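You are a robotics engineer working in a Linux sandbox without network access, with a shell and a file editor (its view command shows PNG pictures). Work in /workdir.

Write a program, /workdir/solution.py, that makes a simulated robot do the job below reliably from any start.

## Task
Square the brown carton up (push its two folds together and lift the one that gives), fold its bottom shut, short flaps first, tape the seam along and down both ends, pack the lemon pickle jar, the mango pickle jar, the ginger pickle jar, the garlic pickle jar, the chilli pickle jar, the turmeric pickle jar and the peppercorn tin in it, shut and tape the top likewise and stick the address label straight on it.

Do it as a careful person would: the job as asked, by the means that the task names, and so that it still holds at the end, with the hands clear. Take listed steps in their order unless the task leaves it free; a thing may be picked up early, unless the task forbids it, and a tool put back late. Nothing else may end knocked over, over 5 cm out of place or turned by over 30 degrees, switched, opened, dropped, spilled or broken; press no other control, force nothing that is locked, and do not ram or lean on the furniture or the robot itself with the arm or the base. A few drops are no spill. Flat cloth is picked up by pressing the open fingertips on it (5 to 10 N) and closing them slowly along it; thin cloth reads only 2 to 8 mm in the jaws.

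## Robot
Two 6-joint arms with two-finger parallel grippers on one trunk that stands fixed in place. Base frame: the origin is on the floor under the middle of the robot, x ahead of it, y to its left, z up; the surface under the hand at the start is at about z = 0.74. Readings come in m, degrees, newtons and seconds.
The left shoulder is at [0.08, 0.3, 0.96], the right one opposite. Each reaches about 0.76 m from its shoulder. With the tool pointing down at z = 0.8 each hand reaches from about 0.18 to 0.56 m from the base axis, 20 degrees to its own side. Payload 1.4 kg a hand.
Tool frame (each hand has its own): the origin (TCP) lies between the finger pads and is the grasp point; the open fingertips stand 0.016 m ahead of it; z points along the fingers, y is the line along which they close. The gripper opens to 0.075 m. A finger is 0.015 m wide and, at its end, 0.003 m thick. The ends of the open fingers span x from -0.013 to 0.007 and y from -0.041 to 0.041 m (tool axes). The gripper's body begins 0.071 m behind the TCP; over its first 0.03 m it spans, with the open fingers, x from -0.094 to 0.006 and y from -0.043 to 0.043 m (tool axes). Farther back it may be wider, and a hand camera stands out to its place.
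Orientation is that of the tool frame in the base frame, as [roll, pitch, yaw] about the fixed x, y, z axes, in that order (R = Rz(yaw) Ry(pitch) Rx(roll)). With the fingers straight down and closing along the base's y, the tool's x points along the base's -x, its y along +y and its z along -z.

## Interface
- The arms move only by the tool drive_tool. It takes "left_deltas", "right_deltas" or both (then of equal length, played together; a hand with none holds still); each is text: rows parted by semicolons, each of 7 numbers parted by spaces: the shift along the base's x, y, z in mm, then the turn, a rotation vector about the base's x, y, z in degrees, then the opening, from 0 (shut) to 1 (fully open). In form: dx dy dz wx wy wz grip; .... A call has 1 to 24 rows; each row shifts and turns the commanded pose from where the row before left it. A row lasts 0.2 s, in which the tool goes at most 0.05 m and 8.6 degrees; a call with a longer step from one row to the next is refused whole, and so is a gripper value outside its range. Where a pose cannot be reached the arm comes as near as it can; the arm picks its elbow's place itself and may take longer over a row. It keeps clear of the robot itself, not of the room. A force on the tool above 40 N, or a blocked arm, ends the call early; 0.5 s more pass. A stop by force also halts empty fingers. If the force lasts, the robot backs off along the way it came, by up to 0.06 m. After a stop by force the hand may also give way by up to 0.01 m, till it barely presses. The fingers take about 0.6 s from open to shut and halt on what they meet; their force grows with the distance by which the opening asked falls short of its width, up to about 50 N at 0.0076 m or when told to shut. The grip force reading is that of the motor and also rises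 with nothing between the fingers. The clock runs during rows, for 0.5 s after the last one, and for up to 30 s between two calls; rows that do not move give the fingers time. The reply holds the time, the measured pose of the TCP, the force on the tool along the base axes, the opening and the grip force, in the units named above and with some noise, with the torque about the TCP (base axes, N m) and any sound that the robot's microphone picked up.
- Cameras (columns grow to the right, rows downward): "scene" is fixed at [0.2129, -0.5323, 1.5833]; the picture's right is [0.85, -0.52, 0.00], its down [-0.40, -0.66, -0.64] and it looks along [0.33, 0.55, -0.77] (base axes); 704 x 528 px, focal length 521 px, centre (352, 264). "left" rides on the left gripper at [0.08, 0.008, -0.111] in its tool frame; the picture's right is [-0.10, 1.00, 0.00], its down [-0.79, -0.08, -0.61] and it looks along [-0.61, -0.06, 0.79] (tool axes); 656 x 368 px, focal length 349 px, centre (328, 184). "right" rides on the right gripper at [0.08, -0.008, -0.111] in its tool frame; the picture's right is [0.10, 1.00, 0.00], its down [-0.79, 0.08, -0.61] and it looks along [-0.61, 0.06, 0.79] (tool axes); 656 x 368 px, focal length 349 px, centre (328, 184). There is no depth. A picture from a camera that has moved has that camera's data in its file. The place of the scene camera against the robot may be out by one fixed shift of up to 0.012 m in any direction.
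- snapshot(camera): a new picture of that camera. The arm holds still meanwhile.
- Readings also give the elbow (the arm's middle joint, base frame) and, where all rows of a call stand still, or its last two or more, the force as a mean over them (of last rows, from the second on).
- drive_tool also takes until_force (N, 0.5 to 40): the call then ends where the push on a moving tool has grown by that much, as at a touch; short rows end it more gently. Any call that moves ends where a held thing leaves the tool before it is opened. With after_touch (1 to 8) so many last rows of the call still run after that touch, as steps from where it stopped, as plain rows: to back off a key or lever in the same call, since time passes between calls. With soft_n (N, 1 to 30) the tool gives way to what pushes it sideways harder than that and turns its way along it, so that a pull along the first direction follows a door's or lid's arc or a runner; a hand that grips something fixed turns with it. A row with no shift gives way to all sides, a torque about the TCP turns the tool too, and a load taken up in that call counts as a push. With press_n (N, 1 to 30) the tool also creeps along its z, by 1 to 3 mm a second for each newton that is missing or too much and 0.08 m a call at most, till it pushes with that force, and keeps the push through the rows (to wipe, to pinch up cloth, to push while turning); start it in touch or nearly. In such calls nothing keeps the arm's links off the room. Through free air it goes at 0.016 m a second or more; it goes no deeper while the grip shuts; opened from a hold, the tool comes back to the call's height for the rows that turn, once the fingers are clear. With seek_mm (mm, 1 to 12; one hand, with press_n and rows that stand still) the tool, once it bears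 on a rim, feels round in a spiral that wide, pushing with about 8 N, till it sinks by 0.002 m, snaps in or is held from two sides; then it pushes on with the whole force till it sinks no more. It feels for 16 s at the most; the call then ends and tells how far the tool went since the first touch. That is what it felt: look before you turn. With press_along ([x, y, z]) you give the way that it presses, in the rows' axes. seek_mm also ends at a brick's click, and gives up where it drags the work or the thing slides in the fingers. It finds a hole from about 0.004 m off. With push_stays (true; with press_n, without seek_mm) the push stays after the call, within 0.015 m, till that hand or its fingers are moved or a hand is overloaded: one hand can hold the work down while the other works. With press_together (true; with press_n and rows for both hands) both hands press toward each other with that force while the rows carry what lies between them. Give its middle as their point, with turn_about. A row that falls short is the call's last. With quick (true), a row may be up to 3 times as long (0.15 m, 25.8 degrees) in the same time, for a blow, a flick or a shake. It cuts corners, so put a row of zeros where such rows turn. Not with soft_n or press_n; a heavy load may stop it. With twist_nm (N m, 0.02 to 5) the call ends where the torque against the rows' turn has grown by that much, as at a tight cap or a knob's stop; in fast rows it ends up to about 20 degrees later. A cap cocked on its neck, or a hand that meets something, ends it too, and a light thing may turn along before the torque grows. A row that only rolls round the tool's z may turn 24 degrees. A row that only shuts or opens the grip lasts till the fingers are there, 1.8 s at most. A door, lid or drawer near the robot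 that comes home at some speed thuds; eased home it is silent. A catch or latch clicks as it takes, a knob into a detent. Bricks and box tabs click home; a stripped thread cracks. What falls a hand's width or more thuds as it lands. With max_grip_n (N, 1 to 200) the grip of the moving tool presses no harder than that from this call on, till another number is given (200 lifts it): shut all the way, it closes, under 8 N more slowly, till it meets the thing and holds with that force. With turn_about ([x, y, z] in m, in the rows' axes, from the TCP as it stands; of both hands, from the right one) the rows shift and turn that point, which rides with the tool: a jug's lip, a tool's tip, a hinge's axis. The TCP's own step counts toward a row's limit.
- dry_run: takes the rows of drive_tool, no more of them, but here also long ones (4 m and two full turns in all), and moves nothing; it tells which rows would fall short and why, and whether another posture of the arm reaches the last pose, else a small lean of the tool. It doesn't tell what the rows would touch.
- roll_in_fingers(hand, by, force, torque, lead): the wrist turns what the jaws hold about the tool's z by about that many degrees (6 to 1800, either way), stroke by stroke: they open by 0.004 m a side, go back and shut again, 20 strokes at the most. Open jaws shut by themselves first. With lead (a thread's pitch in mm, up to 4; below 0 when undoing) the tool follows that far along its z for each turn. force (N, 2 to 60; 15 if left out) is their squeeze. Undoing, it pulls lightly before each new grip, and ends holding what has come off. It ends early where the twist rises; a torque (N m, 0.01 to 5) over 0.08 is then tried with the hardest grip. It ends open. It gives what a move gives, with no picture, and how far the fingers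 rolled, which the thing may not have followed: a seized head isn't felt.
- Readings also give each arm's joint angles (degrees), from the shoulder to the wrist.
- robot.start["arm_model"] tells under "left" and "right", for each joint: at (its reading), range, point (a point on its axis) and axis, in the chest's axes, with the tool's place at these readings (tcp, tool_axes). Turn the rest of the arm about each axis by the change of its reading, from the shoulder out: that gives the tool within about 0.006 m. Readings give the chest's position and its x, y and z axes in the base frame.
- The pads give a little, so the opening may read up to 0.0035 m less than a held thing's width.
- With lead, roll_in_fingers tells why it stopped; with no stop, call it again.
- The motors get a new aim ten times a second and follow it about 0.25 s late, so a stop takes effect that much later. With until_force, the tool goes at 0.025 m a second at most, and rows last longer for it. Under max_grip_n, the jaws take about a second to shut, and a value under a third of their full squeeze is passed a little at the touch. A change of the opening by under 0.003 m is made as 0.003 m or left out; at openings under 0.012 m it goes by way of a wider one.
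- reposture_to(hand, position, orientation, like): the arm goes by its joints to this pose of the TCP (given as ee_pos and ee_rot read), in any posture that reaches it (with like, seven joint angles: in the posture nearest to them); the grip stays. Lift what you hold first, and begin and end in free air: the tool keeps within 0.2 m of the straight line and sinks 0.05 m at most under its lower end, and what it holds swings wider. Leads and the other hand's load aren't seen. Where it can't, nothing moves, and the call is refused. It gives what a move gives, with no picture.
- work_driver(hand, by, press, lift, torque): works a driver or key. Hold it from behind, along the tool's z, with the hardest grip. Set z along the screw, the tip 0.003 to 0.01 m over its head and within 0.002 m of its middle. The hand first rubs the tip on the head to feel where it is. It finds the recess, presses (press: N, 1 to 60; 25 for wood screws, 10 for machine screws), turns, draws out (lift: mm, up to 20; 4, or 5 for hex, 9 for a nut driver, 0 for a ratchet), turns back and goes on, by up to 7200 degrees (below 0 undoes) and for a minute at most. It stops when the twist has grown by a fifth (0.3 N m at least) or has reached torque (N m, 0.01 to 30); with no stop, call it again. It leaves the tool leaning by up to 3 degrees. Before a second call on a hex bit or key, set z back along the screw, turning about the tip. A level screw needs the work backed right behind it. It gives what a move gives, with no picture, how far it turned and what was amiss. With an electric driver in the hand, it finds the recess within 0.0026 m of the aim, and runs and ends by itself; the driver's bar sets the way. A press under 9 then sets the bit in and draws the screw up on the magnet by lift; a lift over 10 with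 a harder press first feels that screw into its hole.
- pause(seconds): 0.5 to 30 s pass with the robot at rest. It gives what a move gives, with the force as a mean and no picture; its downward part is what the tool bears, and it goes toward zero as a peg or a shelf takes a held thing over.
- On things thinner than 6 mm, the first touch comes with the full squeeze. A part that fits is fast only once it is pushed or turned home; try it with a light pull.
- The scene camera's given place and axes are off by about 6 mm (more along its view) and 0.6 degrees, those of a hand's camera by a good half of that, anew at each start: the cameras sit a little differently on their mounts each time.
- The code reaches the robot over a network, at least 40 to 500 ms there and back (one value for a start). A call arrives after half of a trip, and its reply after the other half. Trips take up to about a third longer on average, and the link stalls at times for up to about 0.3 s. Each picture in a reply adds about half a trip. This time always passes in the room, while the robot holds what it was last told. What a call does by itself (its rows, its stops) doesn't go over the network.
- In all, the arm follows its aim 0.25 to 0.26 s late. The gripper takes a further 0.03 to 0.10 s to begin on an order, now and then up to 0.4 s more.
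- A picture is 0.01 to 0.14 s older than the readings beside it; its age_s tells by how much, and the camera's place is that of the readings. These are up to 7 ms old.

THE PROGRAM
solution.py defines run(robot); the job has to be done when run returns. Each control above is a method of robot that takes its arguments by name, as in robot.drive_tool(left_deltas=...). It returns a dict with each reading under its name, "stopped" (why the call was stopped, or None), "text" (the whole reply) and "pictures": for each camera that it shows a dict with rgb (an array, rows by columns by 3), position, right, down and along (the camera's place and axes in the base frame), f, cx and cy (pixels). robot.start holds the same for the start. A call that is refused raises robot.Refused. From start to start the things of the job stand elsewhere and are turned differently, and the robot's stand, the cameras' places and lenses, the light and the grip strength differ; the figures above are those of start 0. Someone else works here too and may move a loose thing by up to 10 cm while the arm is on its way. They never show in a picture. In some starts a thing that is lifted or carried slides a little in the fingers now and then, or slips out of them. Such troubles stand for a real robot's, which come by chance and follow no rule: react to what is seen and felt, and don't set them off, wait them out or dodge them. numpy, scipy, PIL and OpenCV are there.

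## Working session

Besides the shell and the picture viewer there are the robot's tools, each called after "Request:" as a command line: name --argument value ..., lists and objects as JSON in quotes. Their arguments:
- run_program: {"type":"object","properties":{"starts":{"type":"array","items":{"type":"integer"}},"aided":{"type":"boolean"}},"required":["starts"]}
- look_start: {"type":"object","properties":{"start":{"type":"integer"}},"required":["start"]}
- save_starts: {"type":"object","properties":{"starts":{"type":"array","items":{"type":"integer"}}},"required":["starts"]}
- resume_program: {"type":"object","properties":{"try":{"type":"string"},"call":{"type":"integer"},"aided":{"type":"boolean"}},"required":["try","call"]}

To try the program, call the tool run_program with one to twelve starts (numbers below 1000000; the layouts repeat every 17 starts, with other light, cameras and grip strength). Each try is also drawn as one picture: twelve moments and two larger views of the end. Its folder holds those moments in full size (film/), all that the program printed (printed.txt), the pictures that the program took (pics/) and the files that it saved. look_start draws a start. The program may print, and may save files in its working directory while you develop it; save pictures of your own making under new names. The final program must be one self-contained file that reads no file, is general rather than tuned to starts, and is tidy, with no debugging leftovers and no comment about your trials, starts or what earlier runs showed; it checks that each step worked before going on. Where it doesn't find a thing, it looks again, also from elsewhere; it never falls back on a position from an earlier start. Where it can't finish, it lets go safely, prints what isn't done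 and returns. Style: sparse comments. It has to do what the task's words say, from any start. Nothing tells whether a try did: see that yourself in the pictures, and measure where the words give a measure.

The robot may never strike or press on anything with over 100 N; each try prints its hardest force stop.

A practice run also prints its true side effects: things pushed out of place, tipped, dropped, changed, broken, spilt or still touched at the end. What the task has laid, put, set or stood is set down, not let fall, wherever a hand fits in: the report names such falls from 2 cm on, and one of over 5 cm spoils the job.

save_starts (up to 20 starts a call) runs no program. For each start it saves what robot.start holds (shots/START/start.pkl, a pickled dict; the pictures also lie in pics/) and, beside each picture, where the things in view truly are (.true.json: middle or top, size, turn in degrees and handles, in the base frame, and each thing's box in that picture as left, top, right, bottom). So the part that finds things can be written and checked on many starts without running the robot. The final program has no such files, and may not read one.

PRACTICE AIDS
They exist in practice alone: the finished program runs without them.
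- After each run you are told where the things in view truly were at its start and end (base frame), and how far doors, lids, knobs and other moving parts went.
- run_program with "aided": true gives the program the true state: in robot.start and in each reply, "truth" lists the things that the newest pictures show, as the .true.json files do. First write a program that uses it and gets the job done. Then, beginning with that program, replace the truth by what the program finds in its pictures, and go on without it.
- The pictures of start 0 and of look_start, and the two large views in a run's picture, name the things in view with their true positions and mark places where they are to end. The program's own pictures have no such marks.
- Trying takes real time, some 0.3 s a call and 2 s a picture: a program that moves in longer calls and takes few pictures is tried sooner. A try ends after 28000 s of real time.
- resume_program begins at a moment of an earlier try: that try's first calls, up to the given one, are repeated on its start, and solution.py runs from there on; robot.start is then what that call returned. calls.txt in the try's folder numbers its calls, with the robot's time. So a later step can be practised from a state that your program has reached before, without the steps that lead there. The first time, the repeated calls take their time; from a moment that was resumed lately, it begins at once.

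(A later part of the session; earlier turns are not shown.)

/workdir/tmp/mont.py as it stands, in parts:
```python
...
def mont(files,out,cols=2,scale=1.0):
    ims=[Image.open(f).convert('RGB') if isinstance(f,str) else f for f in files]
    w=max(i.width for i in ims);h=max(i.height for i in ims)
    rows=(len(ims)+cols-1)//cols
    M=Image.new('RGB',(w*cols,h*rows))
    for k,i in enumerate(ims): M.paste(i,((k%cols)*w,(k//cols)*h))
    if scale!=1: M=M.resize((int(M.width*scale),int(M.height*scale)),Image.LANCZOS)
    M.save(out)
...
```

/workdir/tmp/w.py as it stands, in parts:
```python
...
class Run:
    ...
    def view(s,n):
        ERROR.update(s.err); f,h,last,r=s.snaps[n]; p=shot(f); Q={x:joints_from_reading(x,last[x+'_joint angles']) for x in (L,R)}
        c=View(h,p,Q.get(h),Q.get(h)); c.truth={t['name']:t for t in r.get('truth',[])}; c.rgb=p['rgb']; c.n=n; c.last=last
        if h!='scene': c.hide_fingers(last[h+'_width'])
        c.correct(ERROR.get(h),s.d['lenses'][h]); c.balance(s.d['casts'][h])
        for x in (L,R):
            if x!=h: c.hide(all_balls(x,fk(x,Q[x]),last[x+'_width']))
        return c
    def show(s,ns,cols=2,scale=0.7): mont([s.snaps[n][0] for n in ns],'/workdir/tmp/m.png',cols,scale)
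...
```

```bash
cd /workdir; cat dev/kin.py dev/shape.py dev/devtools.py
```

```text
import math
import numpy as np
import cv2
from scipy.spatial.transform import Rotation
from scipy.optimize import least_squares

L, R = 'left', 'right'
SIDE = {L: 1.0, R: -1.0}
OTHER = {L: R, R: L}
X, Y, Z = np.eye(3)
TABLE = 0.74


def vec(*a):
    return np.array(a, float)


def unit(v):
    v = np.asarray(v, float)
    return v / np.linalg.norm(v)


def rot(axis, deg):
    return Rotation.from_rotvec(unit(axis) * math.radians(deg)).as_matrix()


def rexp(v):
    return Rotation.from_rotvec(v).as_matrix()


def rlog(m):
    return Rotation.from_matrix(m).as_rotvec()


def angle_between(a, b):
    return math.degrees(np.linalg.norm(rlog(a @ b.T)))


def wrap(deg, period=360.0):
    return (deg + period / 2) % period - period / 2


def heading(deg):
    return vec(math.cos(math.radians(deg)), math.sin(math.radians(deg)), 0)


def bearing(v):
    return math.degrees(math.atan2(v[1], v[0]))


def tool_axes(z, x):
    """Tool orientation with the fingers along z and the camera side toward x."""
    z = unit(z)
    x = unit(np.asarray(x, float) - z * np.dot(x, z))
    return np.column_stack([x, np.cross(z, x), z])


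def down(yaw=0.0, lean=0.0):
    """Fingers down, the hand's back toward `yaw`, the fingertips leaning `lean` degrees that way."""
    return rot(Z, yaw) @ rot(Y, -lean) @ tool_axes(-Z, -X)


class Pose:
    def __init__(self, p=(0, 0, 0), r=None):
        self.p = np.array(p, float)
        self.r = np.eye(3) if r is None else np.array(r, float)

    def __matmul__(self, o):
        if isinstance(o, Pose):
            return Pose(self.p + self.r @ o.p, self.r @ o.r)
        return np.asarray(o, float) @ self.r.T + self.p

    def inv(self):
        return Pose(-self.r.T @ self.p, self.r.T)

    def shifted(self, v):
        return Pose(self.p + v, self.r)

    def turned(self, m, about=None):
        c = self.p if about is None else np.asarray(about, float)
        return Pose(c + m @ (self.p - c), m @ self.r)

    def toward(self, o, t):
        return Pose(self.p + t * (o.p - self.p), rexp(t * rlog(o.r @ self.r.T)) @ self.r)

    def __repr__(self):
        return 'Pose(%s, z%s x%s)' % (np.round(self.p, 4), np.round(self.r[:, 2], 3), np.round(self.r[:, 0], 3))


# Joints: base yaw (to the left), shoulder, elbow, wrist pitch, wrist yaw (to the left), roll.
UPPER, FORE, FORE_TILT, WRIST = 0.264, math.hypot(0.245, 0.06), math.degrees(math.atan2(0.06, 0.245)), 0.074
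WRIST_TO_TCP, TIP = vec(0.044, 0, 0.1663), vec(-0.003, 0, 0.016)
Q_LOW = vec(-148, -88, 2, -88, -88, -118)
Q_HIGH = vec(148, 118, 175, 88, 88, 118)
BACKLASH = vec(0.155, 0.06, 0.03, 0.03, 0.07, 0.06)

# How far each arm's joints (degrees) and foot (m) lie from where they are read, and whether it sags; the survey finds it.
AS_READ = np.zeros(10)
ERROR = {L: AS_READ, R: AS_READ}


def joints_from_reading(hand, a):
    s = -SIDE[hand]
    return vec(s * a[0], a[1], a[3], a[4], -s * (a[5] - 90), s * a[6])


def reading_from_joints(hand, q):
    s = -SIDE[hand]
    return [s * q[0], q[1], 0.0, q[2], q[3], 90 - s * q[4], s * q[5]]


def _turn(i, deg):
    c, s = math.cos(math.radians(deg)), math.sin(math.radians(deg))
    if i == 0:
        return np.array([[1, 0, 0], [0, c, -s], [0, s, c]])
    if i == 1:
        return np.array([[c, 0, s], [0, 1, 0], [-s, 0, c]])
    return np.array([[c, -s, 0], [s, c, 0], [0, 0, 1]])


def foot(hand):
    return vec(0.06, 0.3 * SIDE[hand], 0.96)


def offsets(q, error):
    sag = vec(0, 0.4 * math.sin(math.radians(q[1])) - 0.25, 0, 0.75 * math.sin(math.radians(q[1] + q[2] + q[3])), 0, 0)
    return error[:6] + error[9] * sag


def chain(hand, q, error=None):
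    """The tool's pose, and a point on and the direction of each joint's axis."""
    error = ERROR[hand] if error is None else error
    q, base = q + offsets(q, error), foot(hand) + error[6:9]
    r1 = _turn(2, q[0])
    shoulder = base + 0.02 * r1[:, 0]
    r2 = r1 @ _turn(1, q[1])
    elbow = shoulder + UPPER * r2[:, 2]
    r3 = r2 @ _turn(1, q[2] - 90)
    pitch = elbow + r3 @ vec(0.245, 0, 0.06)
    r4 = r3 @ _turn(1, q[3])
    wrist = pitch + WRIST * r4[:, 0]
    r5 = r4 @ _turn(2, q[4])
    r6 = r5 @ _turn(0, q[5]) @ np.array([[0, 0, 1], [0, 1, 0], [-1, 0, 0]])
    points = np.array([base, shoulder, elbow, pitch, wrist, wrist])
    axes = np.array([Z, r1[:, 1], r1[:, 1], r1[:, 1], r4[:, 2], r5[:, 0]])
    return Pose(wrist + r6 @ WRIST_TO_TCP, r6), points, axes


def fk(hand, q, error=None):
    return chain(hand, q, error)[0]


def ik(hand, pose, error=None):
    """Joint angles for a pose and the margin to the nearest joint limit in degrees (negative: out of reach)."""
    error = ERROR[hand] if error is None else error
    w = pose.p - pose.r @ WRIST_TO_TCP - foot(hand) - error[6:9]
    q1 = bearing(w)
    m = _turn(2, -q1) @ pose.r
    zx, zy, zz = m[:, 2]
    q5 = math.degrees(math.asin(max(-1.0, min(1.0, zy))))
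    dip = math.degrees(math.atan2(-zz, zx))
    a = math.hypot(w[0], w[1]) - 0.02 - WRIST * math.cos(math.radians(dip))
    b = w[2] + WRIST * math.sin(math.radians(dip))
    d = math.hypot(a, b)
    c = (d * d - UPPER ** 2 - FORE ** 2) / (2 * UPPER * FORE)
    bend = math.acos(max(-1.0, min(1.0, c)))
    q2 = math.degrees(math.atan2(a, b) - math.atan2(FORE * math.sin(bend), UPPER + FORE * math.cos(bend)))
    q3 = math.degrees(bend) + FORE_TILT
    q4 = wrap(dip + 90 - q2 - q3)
    rest = (_turn(1, dip) @ _turn(2, q5)).T @ m
    q6 = math.degrees(math.atan2(rest[2, 1], rest[1, 1]))
    q = vec(q1, q2, q3, q4, q5, q6)
    q = q - offsets(q - error[:6], error)
    margin = min((q - Q_LOW).min(), (Q_HIGH - q).min(), (UPPER + FORE - 0.004 - d) * 500)
    return q, margin


def jacobian(hand, q, point=None):
    pose, points, axes = chain(hand, q)
    p = pose.p if point is None else point
    return np.vstack([np.cross(axes, p - points).T, axes.T])


def tip_pose(point, r, tip=TIP):
    """The tool's pose that puts the fingertips at a point."""
    return Pose(np.asarray(point, float) - r @ tip, r)


STIFFNESS, LONGEST_LEAD = vec(80, 80, 80, 20, 10, 10), 0.118


def friction(q):
    """How many degrees each joint stays behind its command; the shoulder's grow with its load."""
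    return vec(0.22, 0.5 + 0.65 * math.sin(math.radians(q[1])), 0.55, 0.3, 0.4, 0.35)


def loaded(hand, pose, force, point=None):
    """The command that makes the soft arm push with a force while it stands at the pose; a longer lead would count as a blocked arm."""
    q = ik(hand, pose)[0]
    give = jacobian(hand, q, point)[:3].T @ np.asarray(force, float) / STIFFNESS
    lead = np.linalg.norm(jacobian(hand, q)[:3] @ give)
    return fk(hand, q + np.degrees(give) / max(1.0, lead / LONGEST_LEAD))


def camera_mount(hand):
    s = SIDE[hand]
    axes = np.column_stack([(-0.097 * s, 0.995, 0), (-0.788, -0.077 * s, -0.611), (-0.608, -0.06 * s, 0.792)])
    return Pose((0.0803, 0.008 * s, -0.110), Rotation.from_matrix(axes).as_matrix())


def viewing(hand, eye, target, below):
    """The tool's pose that puts its camera at `eye`, looking at `target`, the picture's down toward `below`."""
    along = unit(np.asarray(target, float) - eye)
    d = unit(np.asarray(below, float) - along * np.dot(below, along))
    return Pose(eye, np.column_stack([np.cross(d, along), d, along])) @ camera_mount(hand).inv()
from kin import *
import functools
import heapq
import itertools

TRUNK = (Pose((0.045, 0, 0.86)), vec(0.115, 0.48, 0.03))
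TOP = (Pose((0.5, 0, TABLE - 0.5)), vec(0.34, 1.0, 0.5))
NO_BALLS = np.zeros((0, 4))


@functools.lru_cache(None)
def tool_balls(opening):
    """Balls (x, y, z, radius) that cover the gripper and its camera, in the tool's frame."""
    balls = []
    for side in (-1, 1):
        for back, reach, rib in ((0.002, 0.008, 0.003), (0.015, 0.014, 0.005), (0.03, 0.023, 0.008), (0.045, 0.035, 0.012),
                                 (0.06, 0.052, 0.016), (0.078, 0.08, 0.02)):
            r = rib / 2 + 0.001
            balls += [(x, side * (opening + rib) / 2, 0.016 - back, r) for x in np.linspace(0.007 - r, r - reach, 2 + int(reach / 0.02))]
    balls += [(x, y, -0.086, 0.016) for x in (-0.009, -0.044, -0.079) for y in (-0.03, 0, 0.03)]
    balls += [(-0.044, 0, z, 0.036) for z in (-0.11, -0.14, -0.166)]
    return np.array(balls + [(0.02, 0, -0.11, 0.008), (0.045, 0, -0.11, 0.008), (0.08, 0, -0.111, 0.02)])


def moved(pose, balls):
    return np.column_stack([pose @ balls[:, :3], balls[:, 3]])


def hand_balls(pose, opening):
    return moved(pose, tool_balls(round(opening, 3)))


def link_balls(points, axes):
    _, shoulder, elbow, pitch, wrist, _ = points
    knee = elbow + 0.06 * np.cross(rot(axes[2], FORE_TILT) @ unit(pitch - elbow), axes[2])
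    balls = [(*(shoulder + (elbow - shoulder) * t), 0.045) for t in (0.3, 0.55, 0.8, 1.0)]
    balls += [(*(knee + (pitch - knee) * t), 0.04) for t in (0.15, 0.45, 0.75)]
    return np.array(balls + [(*pitch, 0.045), (*(pitch + wrist) / 2, 0.045), (*wrist, 0.045), (*(wrist + 0.06 * axes[4]), 0.04)])


def arm_balls(hand, pose):
    return link_balls(*chain(hand, ik(hand, pose)[0])[1:])


def all_balls(hand, pose, opening=0.0):
    return np.vstack([hand_balls(pose, opening), arm_balls(hand, pose)])


def gap(a, b):
    return (np.linalg.norm(a[:, None, :3] - b[None, :, :3], axis=2) - a[:, None, 3] - b[None, :, 3]).min()


def clearance(points, radii, blocks):
    """The least distance of balls from blocks, each a frame and its half sizes."""
    origins, axes, halves = (np.array(part) for part in zip(*((f.p, f.r, half) for f, half in blocks)))
    d = np.abs(np.einsum('...nbi,bij->...nbj', points[..., None, :] - origins, axes)) - halves
    return (np.linalg.norm(np.maximum(d, 0), axis=-1) + np.minimum(d.max(-1), 0) - radii[:, None]).min((-1, -2))


def beyond(point, normal):
    """The half space on the far side of an upright plane, as a block."""
    return Pose(point + normal, np.column_stack([normal, np.cross(Z, normal), Z])), vec(1, 2, 2)


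def board(front, left=0.24):
    """The instruction board at the back of the table, as a block."""
    return Pose((front + 0.25, (left - 0.24) / 2, 0.9), rot(Y, 8)), vec(0.23, (left + 0.24) / 2, 0.18)


def eased(hand, pose, margin=8.0, about=TIP):
    """The pose, turned about a point of the tool as little as keeps the joints off their limits and the camera off the trunk."""
    def lack(turned):
        q, least = ik(hand, turned)
        lens = np.maximum(np.abs(turned @ vec(0.08, 0, -0.111) - TRUNK[0].p) - TRUNK[1], 0)
        return np.maximum(margin - np.r_[q - Q_LOW, Q_HIGH - q, least, 600 * (np.linalg.norm(lens) - 0.036)], 0)

    def misfit(v):
        return np.r_[np.degrees(v), 8 * lack(pose.turned(rexp(v), pose @ about))]

    if not lack(pose).any():
        return pose
    return pose.turned(rexp(least_squares(misfit, np.zeros(3), x_scale=0.1, max_nfev=40).x), pose @ about)


def route(hand, start, goal, blocks, other, opening, held=NO_BALLS, spare=0.025):
    """Poses to swing through from start to goal, clear of the blocks and the other arm; None if there is no way."""
    carried = np.vstack([tool_balls(round(opening, 3)), held])
    weight = vec(1, 1, 0.7, 0.4, 0.35, 0.25)

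    def room(q):
        pose, points, axes = chain(hand, q)
        arm = link_balls(points, axes)
        balls = np.vstack([moved(pose, carried), arm[4:]])
        free = min(clearance(balls[:, :3], balls[:, 3], blocks + [TRUNK, TOP]), gap(np.vstack([balls, arm[:4]]), other) - 0.025)
        return min(free, gap(balls[:len(carried)], arm[:3]))

    ends = [ik(hand, pose)[0] for pose in (start, goal)]
    near = [min(room(q), spare) - 0.002 for q in ends]
    if gap(moved(goal, carried), other) < 0:
        return None

    def fits(q):
        return room(q) > min([spare] + [least + 0.0008 * np.linalg.norm((q - end) * weight) for least, end in zip(near, ends)])

    def clear(a, b):
        ts = np.linspace(0, 1, 3 + int(np.linalg.norm((b - a) * weight) / 2.2))[1:-1]
        return all(fits(a + (b - a) * t) for t in ts[np.argsort(np.arange(len(ts)) * 0.618 % 1)])

    if clear(*ends):
        return [goal]
    nodes, random = list(ends), np.random.default_rng(0)
    for pose, q in zip((start, goal), ends):
        away = [d * way for d in (0.04, 0.09, 0.15) for way in (Z, -pose.r[:, 2], unit(Z - pose.r[:, 2] + 1e-6))]
        nodes += [ik(hand, pose.shifted(v))[0] for v in away] + [q - vec(0, d, 0, 0, 0, 0) for d in (12, 24, 36)]
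    known = {}
    for batch in range(4):
        for _ in range(40 * batch):
            t = random.choice([0, random.random(), 1])
            nodes.append(ends[0] + (ends[1] - ends[0]) * t + random.normal((0, -18, 0, 0, 0, 0), 15) * random.random() * 1.6)
        nodes = ends + [q for q in nodes[2:] if min((q - Q_LOW).min(), (Q_HIGH - q).min()) > 5 and fits(q)]
        length = np.linalg.norm((np.array(nodes)[:, None] - np.array(nodes)) * weight, axis=2) + 6
        queue, done = [(0.0, 0.0, [0])], set()
        while queue:
            _, cost, path = heapq.heappop(queue)
            i = path[-1]
            if i in done:
                continue
            if i:
                key = (tuple(nodes[path[-2]]), tuple(nodes[i]))
                if key not in known:
                    known[key] = clear(nodes[path[-2]], nodes[i])
                if not known[key]:
                    continue
            if i == 1:
                return [fk(hand, nodes[k]) for k in path[1:-1]] + [goal]
            done.add(i)
            for k in np.r_[1, np.argsort(length[i])[1:14]]:
                if k not in done:
                    heapq.heappush(queue, (cost + length[i, k] + length[k, 1], cost + length[i, k], path + [k]))
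    return None
import pickle, os, time, sys, traceback
import numpy as np
from job import *
import kin
np.set_printoptions(precision=3, suppress=True, linewidth=200)

class Spy:
    def __init__(self, robot, n=0):
        self._r = robot; self.last = None; self.n = n; self.start = robot.start; self.Refused = robot.Refused; self.truth = {}; self.when = {}
        self.log = open('log.pkl', 'ab'); self.clock = robot.start.get('clock', 0); self.pic = 0
        self._t(robot.start)
    def _t(self, r):
        self.seen = {t['name']: t for t in r.get('truth', [])}
        self.truth.update(self.seen); self.when.update({n: self.n for n in self.seen}); self.clock = r.get('clock', self.clock)
    def __getattr__(self, name):
        def f(**a):
            r = getattr(self._r, name)(**a)
            self.n += 1
            self._t(r); self.last = r if "clock" in r else getattr(self, "last", None)
            rr = {k: v for k, v in r.items() if k != 'pictures'}
            pickle.dump((self.n, name, a, rr), self.log); self.log.flush()
            extra = {k: v for k, v in r.items() if 'reach' in k or k == 'heard' and v.replace('rip', '').strip(', ')}
            if extra: note('  [%d] %s' % (self.n, str(extra)[:200]))
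            return r
        return f
    def fresh(self, back=3): return {n: t for n, t in self.truth.items() if self.when[n] > self.n - back}

def note(*a):
    with open('notes.txt', 'a') as f: print(*a, file=f)

_PIV = {'front bottom': (0, -0.078, -0.048), 'back bottom': (0, 0.078, -0.048), 'left bottom': (0.108, 0, -0.044), 'right bottom': (-0.108, 0, -0.044),
        'front top': (0, -0.078, 0.048), 'back top': (0, 0.078, 0.048), 'left top': (0.108, 0, 0.044), 'right top': (-0.108, 0, 0.044)}

def true_box(seen):
    ab = [(p, seen['brown carton %s flap' % k]['pivot']) for k, p in _PIV.items() if 'brown carton %s flap' % k in seen]
    if len(ab) < 3: return None
    a, b = map(np.array, zip(*ab))
    r = Rotation.align_vectors(b - b.mean(0), a - a.mean(0))[0].as_matrix()
    return Pose(b.mean(0) - r @ a.mean(0), r)

def true_carton(seen, stance):
    """place and angles in the program's terms"""
    if stance == LYING:
        w = [t['now'] if 'back' not in n else 180 - t['now'] for n, t in seen.items() if 'wall' in n and 'now' in t][:1]; c = seen.get('brown carton')
        return np.r_[c['centre'][:2], c['yaw'] + 180, w] if c and w else None
    f = true_box(seen)
    if f is None: return None
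    end = 'bottom' if stance == BOTTOM_UP else 'top'; rim = f @ vec(0, 0, -0.048 if end == 'bottom' else 0.048)
    u = f.r[:, 2] if stance == ON_END else f.r[:, 0] * np.sign(f.r[:, 0] @ heading(130))
    fr = Carton(stance, (*rim[:2], bearing(u))).frame; ang = []
    for out in ENDS + SIDES:
        c = [t['now'] for n, t in seen.items() if end + ' flap' in n and np.linalg.norm(fr @ (out * vec(.108, .078, 0)) - t['pivot']) < 0.04]
        ang.append(c[0] if c else np.nan)
    return np.r_[rim[:2], bearing(u), ang]

def mm(v): return np.round(np.asarray(v) * 1000).astype(int).tolist()

TRACE, CAMS = [], ["scene"]

class Dev(Job):
    looks, edge = True, 0.48
    def shoot(self, name):
        view = super().shoot(name); view.n = self.robot.n; return view
    def state(self):
        return {k: v for k, v in self.__dict__.items() if k not in ('robot', 'undo')}
    def keep(self, tag):
        pickle.dump((self.robot.n, self.state(), dict(kin.ERROR)), open('state_%s.pkl' % tag, 'wb'))
    def play(self, paths, *a, **k):
        try: return super().play(paths, *a, **k)
        finally:
            F = self.robot.last; line = ['#%d' % self.robot.n] + ['%s tip%s miss%s F%s w%.0f' % (h[0], mm(self.tip(h)), mm(self.aim[h] @ TIP - self.tip(h)), mm(vec(*F[h + '_wrist_force']) / 1000), self.width[h] * 1e3) for h in paths]
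            if TRACE and getattr(self, 'step', None) in TRACE:
                for c in CAMS: self.shoot(c)
                T = self.robot.fresh(len(CAMS)); t = true_carton(T, self.carton.stance); c = T.get('brown carton')
                if t is not None: line.append('| moved %s %.0f %s tilt %s' % (mm(t[:2] - self.carton.place[:2]), t[2] - self.carton.place[2], np.round(t[3:]), c and c['tilt']))
            with open('moves.txt', 'a') as f: print(*line, file=f)
    def fit_carton(self, views, guesses):
        pickle.dump(([v.n for v in views], [v.pose for v in views], [np.packbits(v.usable > .5) for v in views], [(g.stance, g.place, g.angles) for g in guesses], self.casts, self.jars, self.gun, self.robot.fresh(len(views) + 6 * (len(views) > 6))), open('fits.pkl', 'ab'))
        self.nviews = len(views); return super().fit_carton(views, guesses)
    def report(self, what, *a):
        s = self.robot; T = s.fresh(); out = ''
        if what == 'carton':
            v, share, stance = a; t = true_carton(s.fresh(self.nviews + 6 * (self.nviews > 6)), stance)
            out = '%s %s %s share %.2f' % (stance, mm(v[:2]), np.round(v[2:]), share) + ('' if t is None else ' ERR %s %.1f true %s' % (mm(v[:2] - t[:2]), v[2] - t[2], np.round(t[3:])))
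        elif what == 'gun':
            g = gun_by_reel(*a[0]); t = s.truth.get('red tape gun'); out = '%s %.0f share %.2f' % (mm(g.p[:2]), a[0][2], a[1]) + (' ERR %s %.1f' % (mm((g.p - t['handles'][0])[:2]), a[0][2] - t['yaw']) if t else '')
        elif what == 'label':
            t = s.truth.get('address label'); out = '%s %.0f share %.2f' % (mm(a[0][:2]), a[0][2], a[1]) + (' ERR %s %.1f' % (mm(a[0][:2] - t['centre'][:2]), a[0][2] - t['yaw'] - 90) if t else '')
        elif what == 'lid':
            name, seen, top, lean = a; t = s.truth.get(name); out = '%s lean %d' % (name[:6], lean) + (' was %s now %s' % (mm((top - t['centre'])[:2]), None if seen is None else mm((seen - t['centre'])[:2])) if t else ' seen %s' % (seen is not None))
        elif what == 'roll': out = '%s %s' % (mm(a[:2]), mm(a[2]))
        else:
            out = ' '.join(str(np.round(x, 4) if isinstance(x, (float, np.ndarray)) else x) for x in a)
            if self.looks and what in ('arc', 'pressed', 'hold', 'gun up', 'view', 'label up', 'label down'):
                for c in {'gun up': (L, R), 'view': (L, 'scene'), 'label up': (R, 'scene'), 'label down': (R, 'scene')}.get(what, ('scene',)): self.shoot(c)
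                T = s.fresh(); t = true_carton(T, self.carton.stance)
                if t is not None: out += ' moved %s %s' % (mm(t[:2] - self.carton.place[:2]), np.round(t[3:]))
                t = T.get('address label')
                if t and 'label' in what: out += ' label %s yaw %.0f tilt %s' % (mm(self.carton.frame.inv() @ vec(*t['centre'])), wrap(t['yaw'] - 90 - self.carton.place[2], 180), t['tilt'])
        note('#%d %s %s' % (s.n, what, out))

class Abort(BaseException): pass

def play(robot, last=99, first=0, source=None, troubles=0):
    try: return _play(robot, last, first, source, troubles)
    except Abort: print('ABORTED')

def _play(robot, last, first, source, troubles):
    count = [0]
    if source:
        n, d, err = pickle.load(open('/workdir/runs/%s/state_%d.pkl' % (source, first), 'rb'))
        g = Dev.__new__(Dev); g.__dict__.update(d); g.robot = Spy(robot, n); kin.ERROR.update(err)
    else: g = Dev(Spy(robot))
    for k, (what, step) in list(enumerate(STEPS))[first:last + 1]:
        g.step = k; g.keep(k); note('== %d %s: call %d t %.0f' % (k, what, g.robot.n, g.robot.clock))
        def logged(job):
            try: step(job)
            except Exception as e:
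                note('!! #%d %s %s' % (g.robot.n, str(e)[:200], [f.lineno for f in traceback.extract_tb(e.__traceback__) if 'job.py' in f.filename]))
                count[0] += 1
                for c in (L, R, 'scene'): job.shoot(c)
                if count[0] > troubles: raise Abort
                raise
        if not g.attempt(logged): print('GAVE UP at', what); return g
    g.keep(k + 1); note('== end: call %d t %.0f' % (g.robot.n, g.robot.clock)); print('done to', what)
    return g

def revive(robot, source, state, n=0):
    _, d, err = pickle.load(open('/workdir/runs/%s/state_%s.pkl' % (source, state), 'rb'))
    g = Dev.__new__(Dev); g.__dict__.update(d); g.robot = Spy(robot, n); kin.ERROR.update(err); g.read(robot.start)
    for h in (L, R): g.place(h, g.pose[h]); g.grip[h] = min(1, g.width[h] / 0.0745)
    return g
```

```bash
cd /workdir; cat solution.py; for s in 6 9 11 14 15; do echo "-- $s"; grep -v '^#.*\(gun\|label\|carton\)' runs/097_start$s/notes.txt | cut -c1-220; done; cat tmp/w.py
```

```text
import sys; sys.path.insert(0,'/workdir/dev')
from devtools import *
def run(robot):
    g=play(robot,0); rnd=np.random.default_rng(int(robot.start['left_ee_pos'][0]*1e4)); done=[]
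    for name in [GOODS[k] for k in rnd.permutation(7)][:6]:
        lean=next((l for l in LEANS if g.way_to(L,name,l)[0]>0.45),None)
        if lean is None or len(done)>=4: continue
        try:
            top=g.jars[name]; h=g.take(L,name,lean)
            if not h: continue
            a=g.aim[L]; ax=heading(rnd.uniform(0,360))
            opts=[a.turned(rot(heading(b),42)).shifted(-0.035*Z) for b in rnd.permutation(24)*15]
            p=next(o for o in opts if ik(L,o)[1]>6 and o.r[2,2]<-0.55 and jar_gap(all_balls(L,o,.07),list(g.jars.values()))>0.005 and clearance(*(lambda b:(b[:,:3],b[:,3]))(all_balls(L,o,.07)),g.furniture()+[TOP])>0.01)
            g.go({L:p}); g.undo=None; g.held={}; g.jaws(L,1); g.go({L:p.shifted(0.08*Z)}); done.append(name)
        except (Trouble,StopIteration) as e: print(name,e); g.recover()
    g.travel(WATCH,grip={L:0,R:0}); note('laid',done,g.robot.n)
    for views in g.look_round(L): pass
    g.keep(2)
    for name in done:
        t=g.robot.truth[name]; note(name,t['centre'],t['yaw'],t['tilt'])
        try:
            c=vec(*t['centre']); g.travel({L:eased(L,Pose(c+vec(-0.03,0,0.09),down(bearing(c-foot(L)),15)))},grip={L:1},rest=1); g.look(L); note('close',name,g.robot.n)
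        except Trouble as e: print(e)
-- 6
== 0 look the table over: call 0 t 0
== end: call 19 t 27
#21 lid turmer lean 26 was [-3, 2] now [-4, 3]
#31 lid ginger lean 26 was [-2, 3] now [-2, 3]
#39 lid lemon  lean 0 was [-4, 3] now None
#53 lid garlic lean 0 was [-1, 4] now [-2, 2]
#62 lid chilli lean 0 was [-2, 3] now None
laid ['turmeric pickle jar', 'lemon pickle jar', 'garlic pickle jar', 'chilli pickle jar'] 75
turmeric pickle jar [0.609, 0.125, 0.775] -20.0 0
close turmeric pickle jar 93
lemon pickle jar [0.321, 0.217, 0.765] -122.0 90
close lemon pickle jar 95
garlic pickle jar [0.377, 0.389, 0.765] 121.0 90
close garlic pickle jar 97
chilli pickle jar [0.548, 0.203, 0.765] 146.0 90
close chilli pickle jar 99
-- 9
== 0 look the table over: call 0 t 0
== end: call 19 t 23
#21 lid chilli lean 36 was [-2, -4] now [0, -2]
#43 lid lemon  lean 0 was [-2, -1] now [-1, -2]
#53 lid mango  lean 14 was [-1, -2] now None
#55 lid ginger lean 0 was [-1, -2] now [1, -2]
#65 lid turmer lean 0 was [-1, -2] now [-1, -1]
laid ['lemon pickle jar', 'ginger pickle jar', 'turmeric pickle jar'] 74
lemon pickle jar [0.335, 0.181, 0.775] 155.0 0
close lemon pickle jar 92
ginger pickle jar [0.465, 0.229, 0.765] -103.0 90
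close ginger pickle jar 94
turmeric pickle jar [0.581, 0.314, 0.765] -60.0 90
close turmeric pickle jar 96
-- 11
== 0 look the table over: call 0 t 0
== end: call 19 t 24
#21 lid ginger lean 0 was [1, 0] now [2, 0]
#31 lid pepper lean 0 was [1, 0] now [2, -1]
#41 lid chilli lean 46 was [-3, -3] now [0, 0]
#63 lid lemon  lean 0 was [0, 1] now [1, 0]
#73 lid garlic lean 26 was [-1, -3] now [0, -2]
laid ['ginger pickle jar', 'peppercorn tin', 'lemon pickle jar', 'garlic pickle jar'] 82
ginger pickle jar [0.45, 0.345, 0.765] -60.0 90
close ginger pickle jar 100
peppercorn tin [0.512, 0.202, 0.766] 58.0 0
close peppercorn tin 102
lemon pickle jar [0.303, 0.1, 0.765] 177.0 90
close lemon pickle jar 104
garlic pickle jar [0.651, 0.147, 0.765] -21.0 90
close garlic pickle jar 106
-- 14
== 0 look the table over: call 0 t 0
== end: call 19 t 27
#21 lid ginger lean 0 was [1, 4] now [3, 1]
#31 lid garlic lean 26 was [2, 2] now [7, 0]
#41 lid chilli lean 0 was [2, 3] now [3, 0]
#51 lid mango  lean 0 was [2, 3] now [6, 2]
laid ['ginger pickle jar', 'garlic pickle jar', 'chilli pickle jar', 'mango pickle jar'] 60
ginger pickle jar [0.351, 0.25, 0.775] 129.0 0
close ginger pickle jar 78
garlic pickle jar [0.626, 0.422, 0.775] -75.0 0
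close garlic pickle jar 80
chilli pickle jar [0.565, 0.342, 0.765] -154.0 90
close chilli pickle jar 82
mango pickle jar [0.408, 0.394, 0.765] -110.0 90
close mango pickle jar 84
-- 15
== 0 look the table over: call 0 t 0
== end: call 22 t 39
#24 lid lemon  lean 0 was [0, 2] now [0, 0]
#34 lid mango  lean 0 was [-1, 2] now [1, 1]
#44 lid chilli lean 0 was [1, 3] now [1, 1]
#53 lid garlic lean 0 was [2, 1] now [3, 1]
  [60] {'left hand out of reach, approached as far as the arm can': "row 1 (row 1: the arm can't take that pose from this posture; short by 0.0 m and 3.0 degrees)"}
laid ['lemon pickle jar', 'mango pickle jar', 'chilli pickle jar', 'garlic pickle jar'] 63
lemon pickle jar [0.298, 0.236, 0.765] 90.0 90
close lemon pickle jar 81
mango pickle jar [0.368, 0.359, 0.765] -45.0 90
close mango pickle jar 83
chilli pickle jar [0.429, 0.476, 0.775] 179.0 0
close chilli pickle jar 85
garlic pickle jar [0.533, 0.379, 0.775] 111.0 0
close garlic pickle jar 87
import sys,glob,time,json,pickle,os,re
sys.path.insert(0,'/workdir/dev');sys.path.insert(0,'/workdir/tmp')
from devtools import *
from PIL import Image,ImageDraw
from mont import mont
def log(run):
    out=[];f=open('/workdir/runs/%s/log.pkl'%run,'rb')
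    while True:
        try: out.append(pickle.load(f))
        except EOFError: return out
def shot(path):
    path=path.replace('.png','');j=json.load(open(path+'.json'));j['rgb']=np.array(Image.open(path+'.png').convert('RGB'));return j
class Run:
    def __init__(s,run,state=None):
        s.run=run; s.log=log(run); st=sorted(glob.glob('/workdir/runs/%s/state_*.pkl'%run),key=os.path.getmtime)
        n,s.d,s.err=pickle.load(open(st[-1],'rb')); s.err={h:np.r_[e,0][:10] for h,e in s.err.items()}; ERROR.update(s.err)
        fs=sorted((f for f in glob.glob('/workdir/runs/%s/pics/*.png'%run) if '/000_' not in f),key=lambda f:int(f.split('/')[-1].split('_')[0])); s.snaps={}; last=None
        ns=[e for e in s.log if e[1]=='snapshot']; fs=fs[len(fs)-len(ns):] if len(fs)>len(ns) else fs; k=0
        for n,name,a,r in s.log:
            if 'clock' in r: last=r
            if name=='snapshot': s.snaps[n]=(fs[k],a['camera'],last,r); k+=1
    def view(s,n):
        ERROR.update(s.err); f,h,last,r=s.snaps[n]; p=shot(f); Q={x:joints_from_reading(x,last[x+'_joint angles']) for x in (L,R)}
        c=View(h,p,Q.get(h),Q.get(h)); c.truth={t['name']:t for t in r.get('truth',[])}; c.rgb=p['rgb']; c.n=n; c.last=last
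        if h!='scene': c.hide_fingers(last[h+'_width'])
        c.correct(ERROR.get(h),s.d['lenses'][h]); c.balance(s.d['casts'][h])
        for x in (L,R):
            if x!=h: c.hide(all_balls(x,fk(x,Q[x]),last[x+'_width']))
        return c
    def show(s,ns,cols=2,scale=0.7): mont([s.snaps[n][0] for n in ns],'/workdir/tmp/m.png',cols,scale)
if __name__=='__main__':
    r=Run(sorted(os.path.basename(d) for d in glob.glob('/workdir/runs/%s'%sys.argv[1]))[-1]); ks=sorted(r.snaps)
    ns=[min(ks,key=lambda k:abs(k-int(a))) for a in sys.argv[4:]]; print(ns); r.show(ns,int(sys.argv[2]),float(sys.argv[3]))
```

```bash
cd /workdir/tmp; cat > ly0.py <<'E'
from w import *
S={6:[95,97,99],9:[94,96],11:[100,104,106],14:[82,84],15:[81,83]}
fs=[]
for s,ns in S.items():
    r=Run('097_start%d'%s); fs+=[r.snaps[n][0] for n in ns]
mont(fs,'m.png',3,0.75)
E
python ly0.py
```

```text
(no output)
```

View /workdir/tmp/m.png

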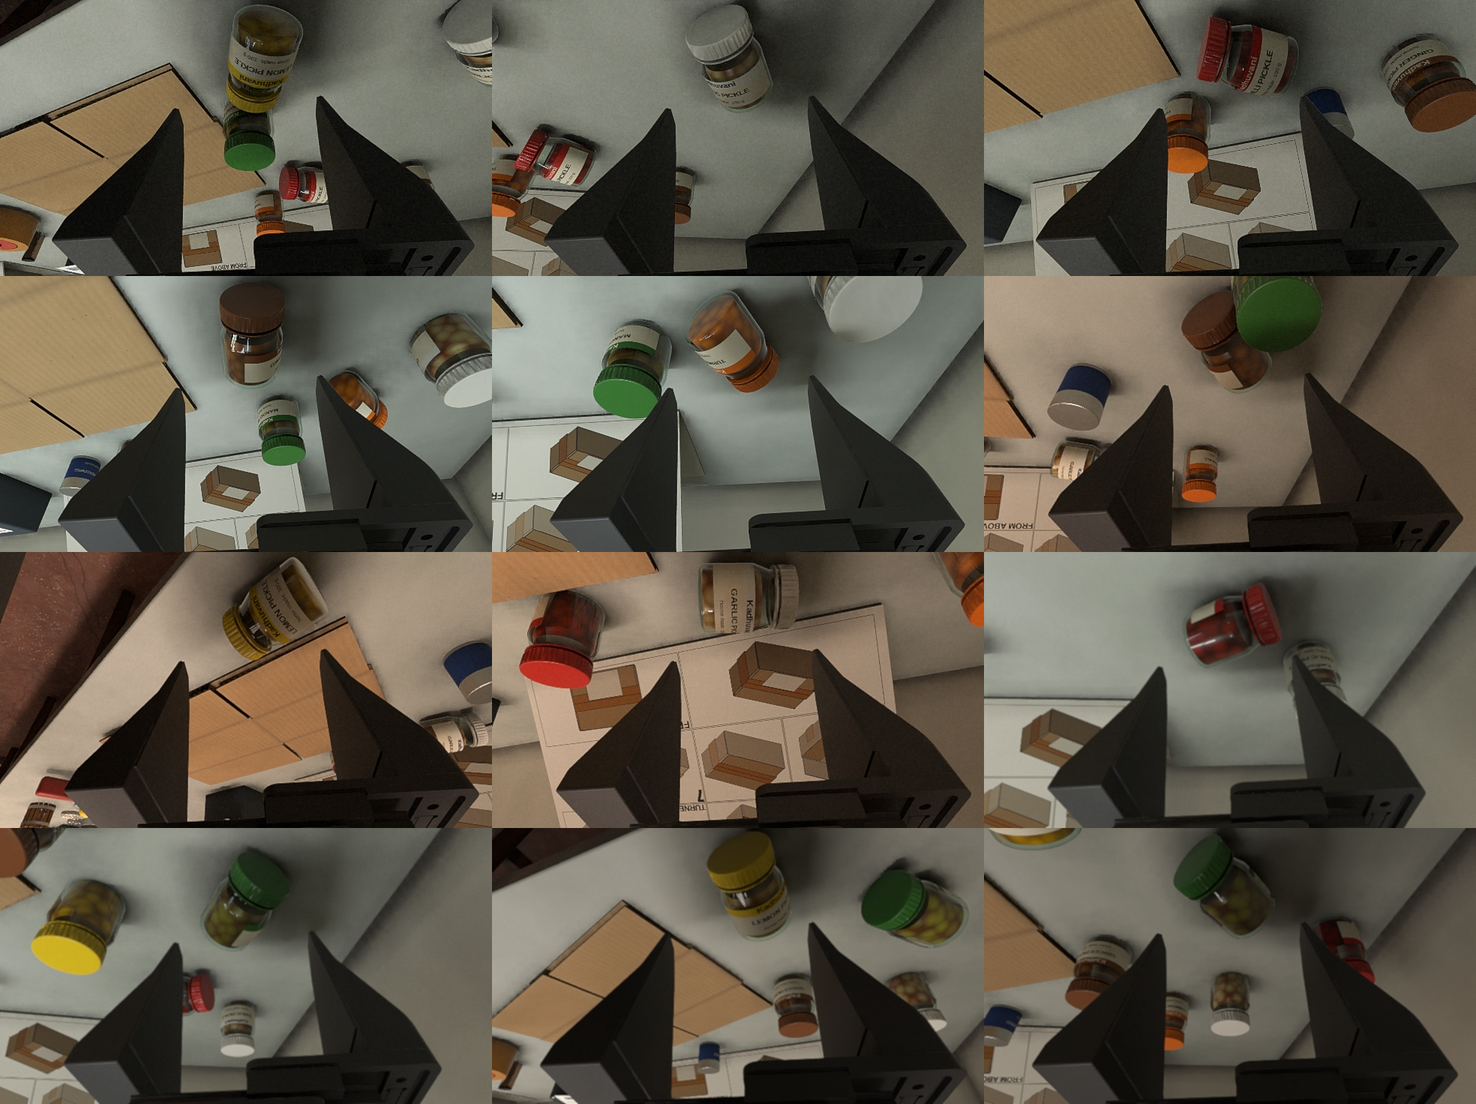

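```bash
cd /workdir/tmp; cat > ly0.py <<'E'
from w import *
r=Run('097_start11'); ns=[n for n in sorted(r.snaps) if 82<n<99]; print(ns)
r.show([n for n in ns if r.snaps[n][1]=='left']+[ns[-1]],3,0.75)
print(r.view(100).truth['ginger pickle jar'])
E
python ly0.py; cat ../dev/box.py | sed -n 1,200p
```

```text
[84, 85, 87, 88, 91, 92, 94, 95, 97, 98]
{'name': 'ginger pickle jar', 'centre': [0.45, 0.345, 0.765], 'size': [0.05, 0.05, 0.07], 'yaw': -60.0, 'tilt': 90, 'foot_top_z': [0.734, 0.796]}
from kin import *
from kin import _turn
from shape import *
HALF_L, HALF_W, WALL, FLAP = 0.11, 0.08, 0.096, 0.08
ENDS, SIDES = (X, -X), (Y, -Y)
LYING, BOTTOM_UP, ON_END, UPRIGHT = 'lying', 'bottom up', 'on end', 'upright'
# Where the carton stands (x, y, heading of its seam) for both hands to reach its bottom, its inside and its top.
BOTTOM_WORK, TURNING, PACKING, TOP_WORK = (0.437, -0.087, 130), (0.46, -0.06, 146), (0.375, 0.05, 143), (0.457, -0.06, 141)
TAPING = {BOTTOM_UP: (0.436, -0.072, 134), UPRIGHT: (0.453, -0.06, 139)}
LABEL_Z = TABLE + 0.075


def hand_axes(toward, lean, spin=0.0):
    return down(toward, lean) @ rot(Z, spin)


def level(x, y, z, yaw):
    return Pose((x, y, z), _turn(2, yaw))


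def flap_frame(box, out, angle):
    """A flap's frame: origin mid-hinge, x along the hinge, y toward its free edge, z out of its outer face."""
    a = math.radians(angle)
    hinge = out * (HALF_L - 0.002) - 0.004 * Z if out[0] else out * (HALF_W - 0.002)
    up, normal = Z * math.cos(a) - out * math.sin(a), out * math.cos(a) + Z * math.sin(a)
    return box @ Pose(hinge, np.column_stack([(-out[1], out[0], 0), up, normal]))


def standing_quads(angles, depth):
    quads = []
    for out, angle in zip(ENDS + SIDES, angles):
        a = math.radians(angle)
        hinge = out * HALF_L - 0.004 * Z if out[0] else out * HALF_W
        half = (HALF_W if out[0] else HALF_L) * vec(-out[1], out[0], 0)
        edge = hinge + (FLAP + 0.001) * (Z * math.cos(a) - out * math.sin(a))
        low = hinge * vec(1, 1, 0) - depth * Z
        quads += [(low - half, low + half, hinge + half, hinge - half), (hinge - 0.97 * half, hinge + 0.97 * half, edge + 0.97 * half, edge - 0.97 * half)]
    return np.array(quads + [(*quads[0][:2], *quads[2][:2])])


def lying_quads(angle):
    a = math.radians(angle)
    rise = 2 * HALF_W * vec(-math.cos(a), 0, math.sin(a)) + 0.003 * Z
    ring = [vec(HALF_L, 0, 0.003), vec(-HALF_L, 0, 0.003), vec(-HALF_L, 0, 0.003) + rise, vec(HALF_L, 0, 0.003) + rise]
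    wide = [(WALL / 2 + FLAP + extra) * Y for extra in (0.001, -0.003) * 2]
    return np.array([(p - w, p + w, q + w, q - w) for p, q, w in zip(ring, ring[1:] + ring[:1], wide)])


class Carton:
    """How and where the carton stands, with the angles of its upper flaps or, while it lies, of its short walls.

    Its frame lies in the middle of the upper rim, or of the wall that it lies on, with x along the long walls."""

    def __init__(self, stance, place, angles=(0, 0, 0, 0)):
        self.stance, self.place, self.angles = stance, np.array(place, float), np.array(angles, float)
        depth = WALL + (FLAP + 0.001 if stance == BOTTOM_UP else 0.002)
        self.frame = level(place[0], place[1], TABLE + {LYING: 0, ON_END: HALF_L}.get(stance, depth), place[2])
        if stance == ON_END:
            self.frame = self.frame @ Pose(r=rot(Y, 90))
        self.quads = self.frame @ (lying_quads(*angles) if stance == LYING else standing_quads(angles, depth))

    def moved(self, place):
        return Carton(self.stance, place, self.angles)

    def folded(self, *angles):
        return Carton(self.stance, self.place, angles)

    def angle_of(self, out):
        return self.angles[np.argmax(np.dot(ENDS + SIDES, out))]

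    def with_flap(self, out, angle):
        return self.folded(*np.where(np.dot(ENDS + SIDES, out) > 0.5, angle, self.angles))

    def near(self, place, within, turned):
        return np.linalg.norm(self.place[:2] - place[:2]) < within and abs(self.place[2] - place[2]) < turned

    def blocks(self):
        sides = [(q.mean(0), q[1] - q[0], q[3] - q[0]) for q in self.quads]
        return [(Pose(middle, tool_axes(np.cross(a, b), a)), vec(np.linalg.norm(a), np.linalg.norm(b), 0.005) / 2) for middle, a, b in sides]


def corners(xs, ys, zs):
    return np.array(list(itertools.product(xs, ys, zs)))


LABEL = corners((-0.057, 0.057), (-0.038, 0.038), [0])


def feeder_solids(v):
    """The dark feeder and the label on it, whose middle and heading are given."""
    label = level(v[0], v[1], LABEL_Z, v[2])
    return [label @ corners((-0.027, 0.082), (-0.058, 0.058), (TABLE - LABEL_Z, -0.001)), label @ LABEL]


def label_block(label):
    return label @ Pose((0.012, 0, -0.037)), vec(0.07, 0.058, 0.038)
```

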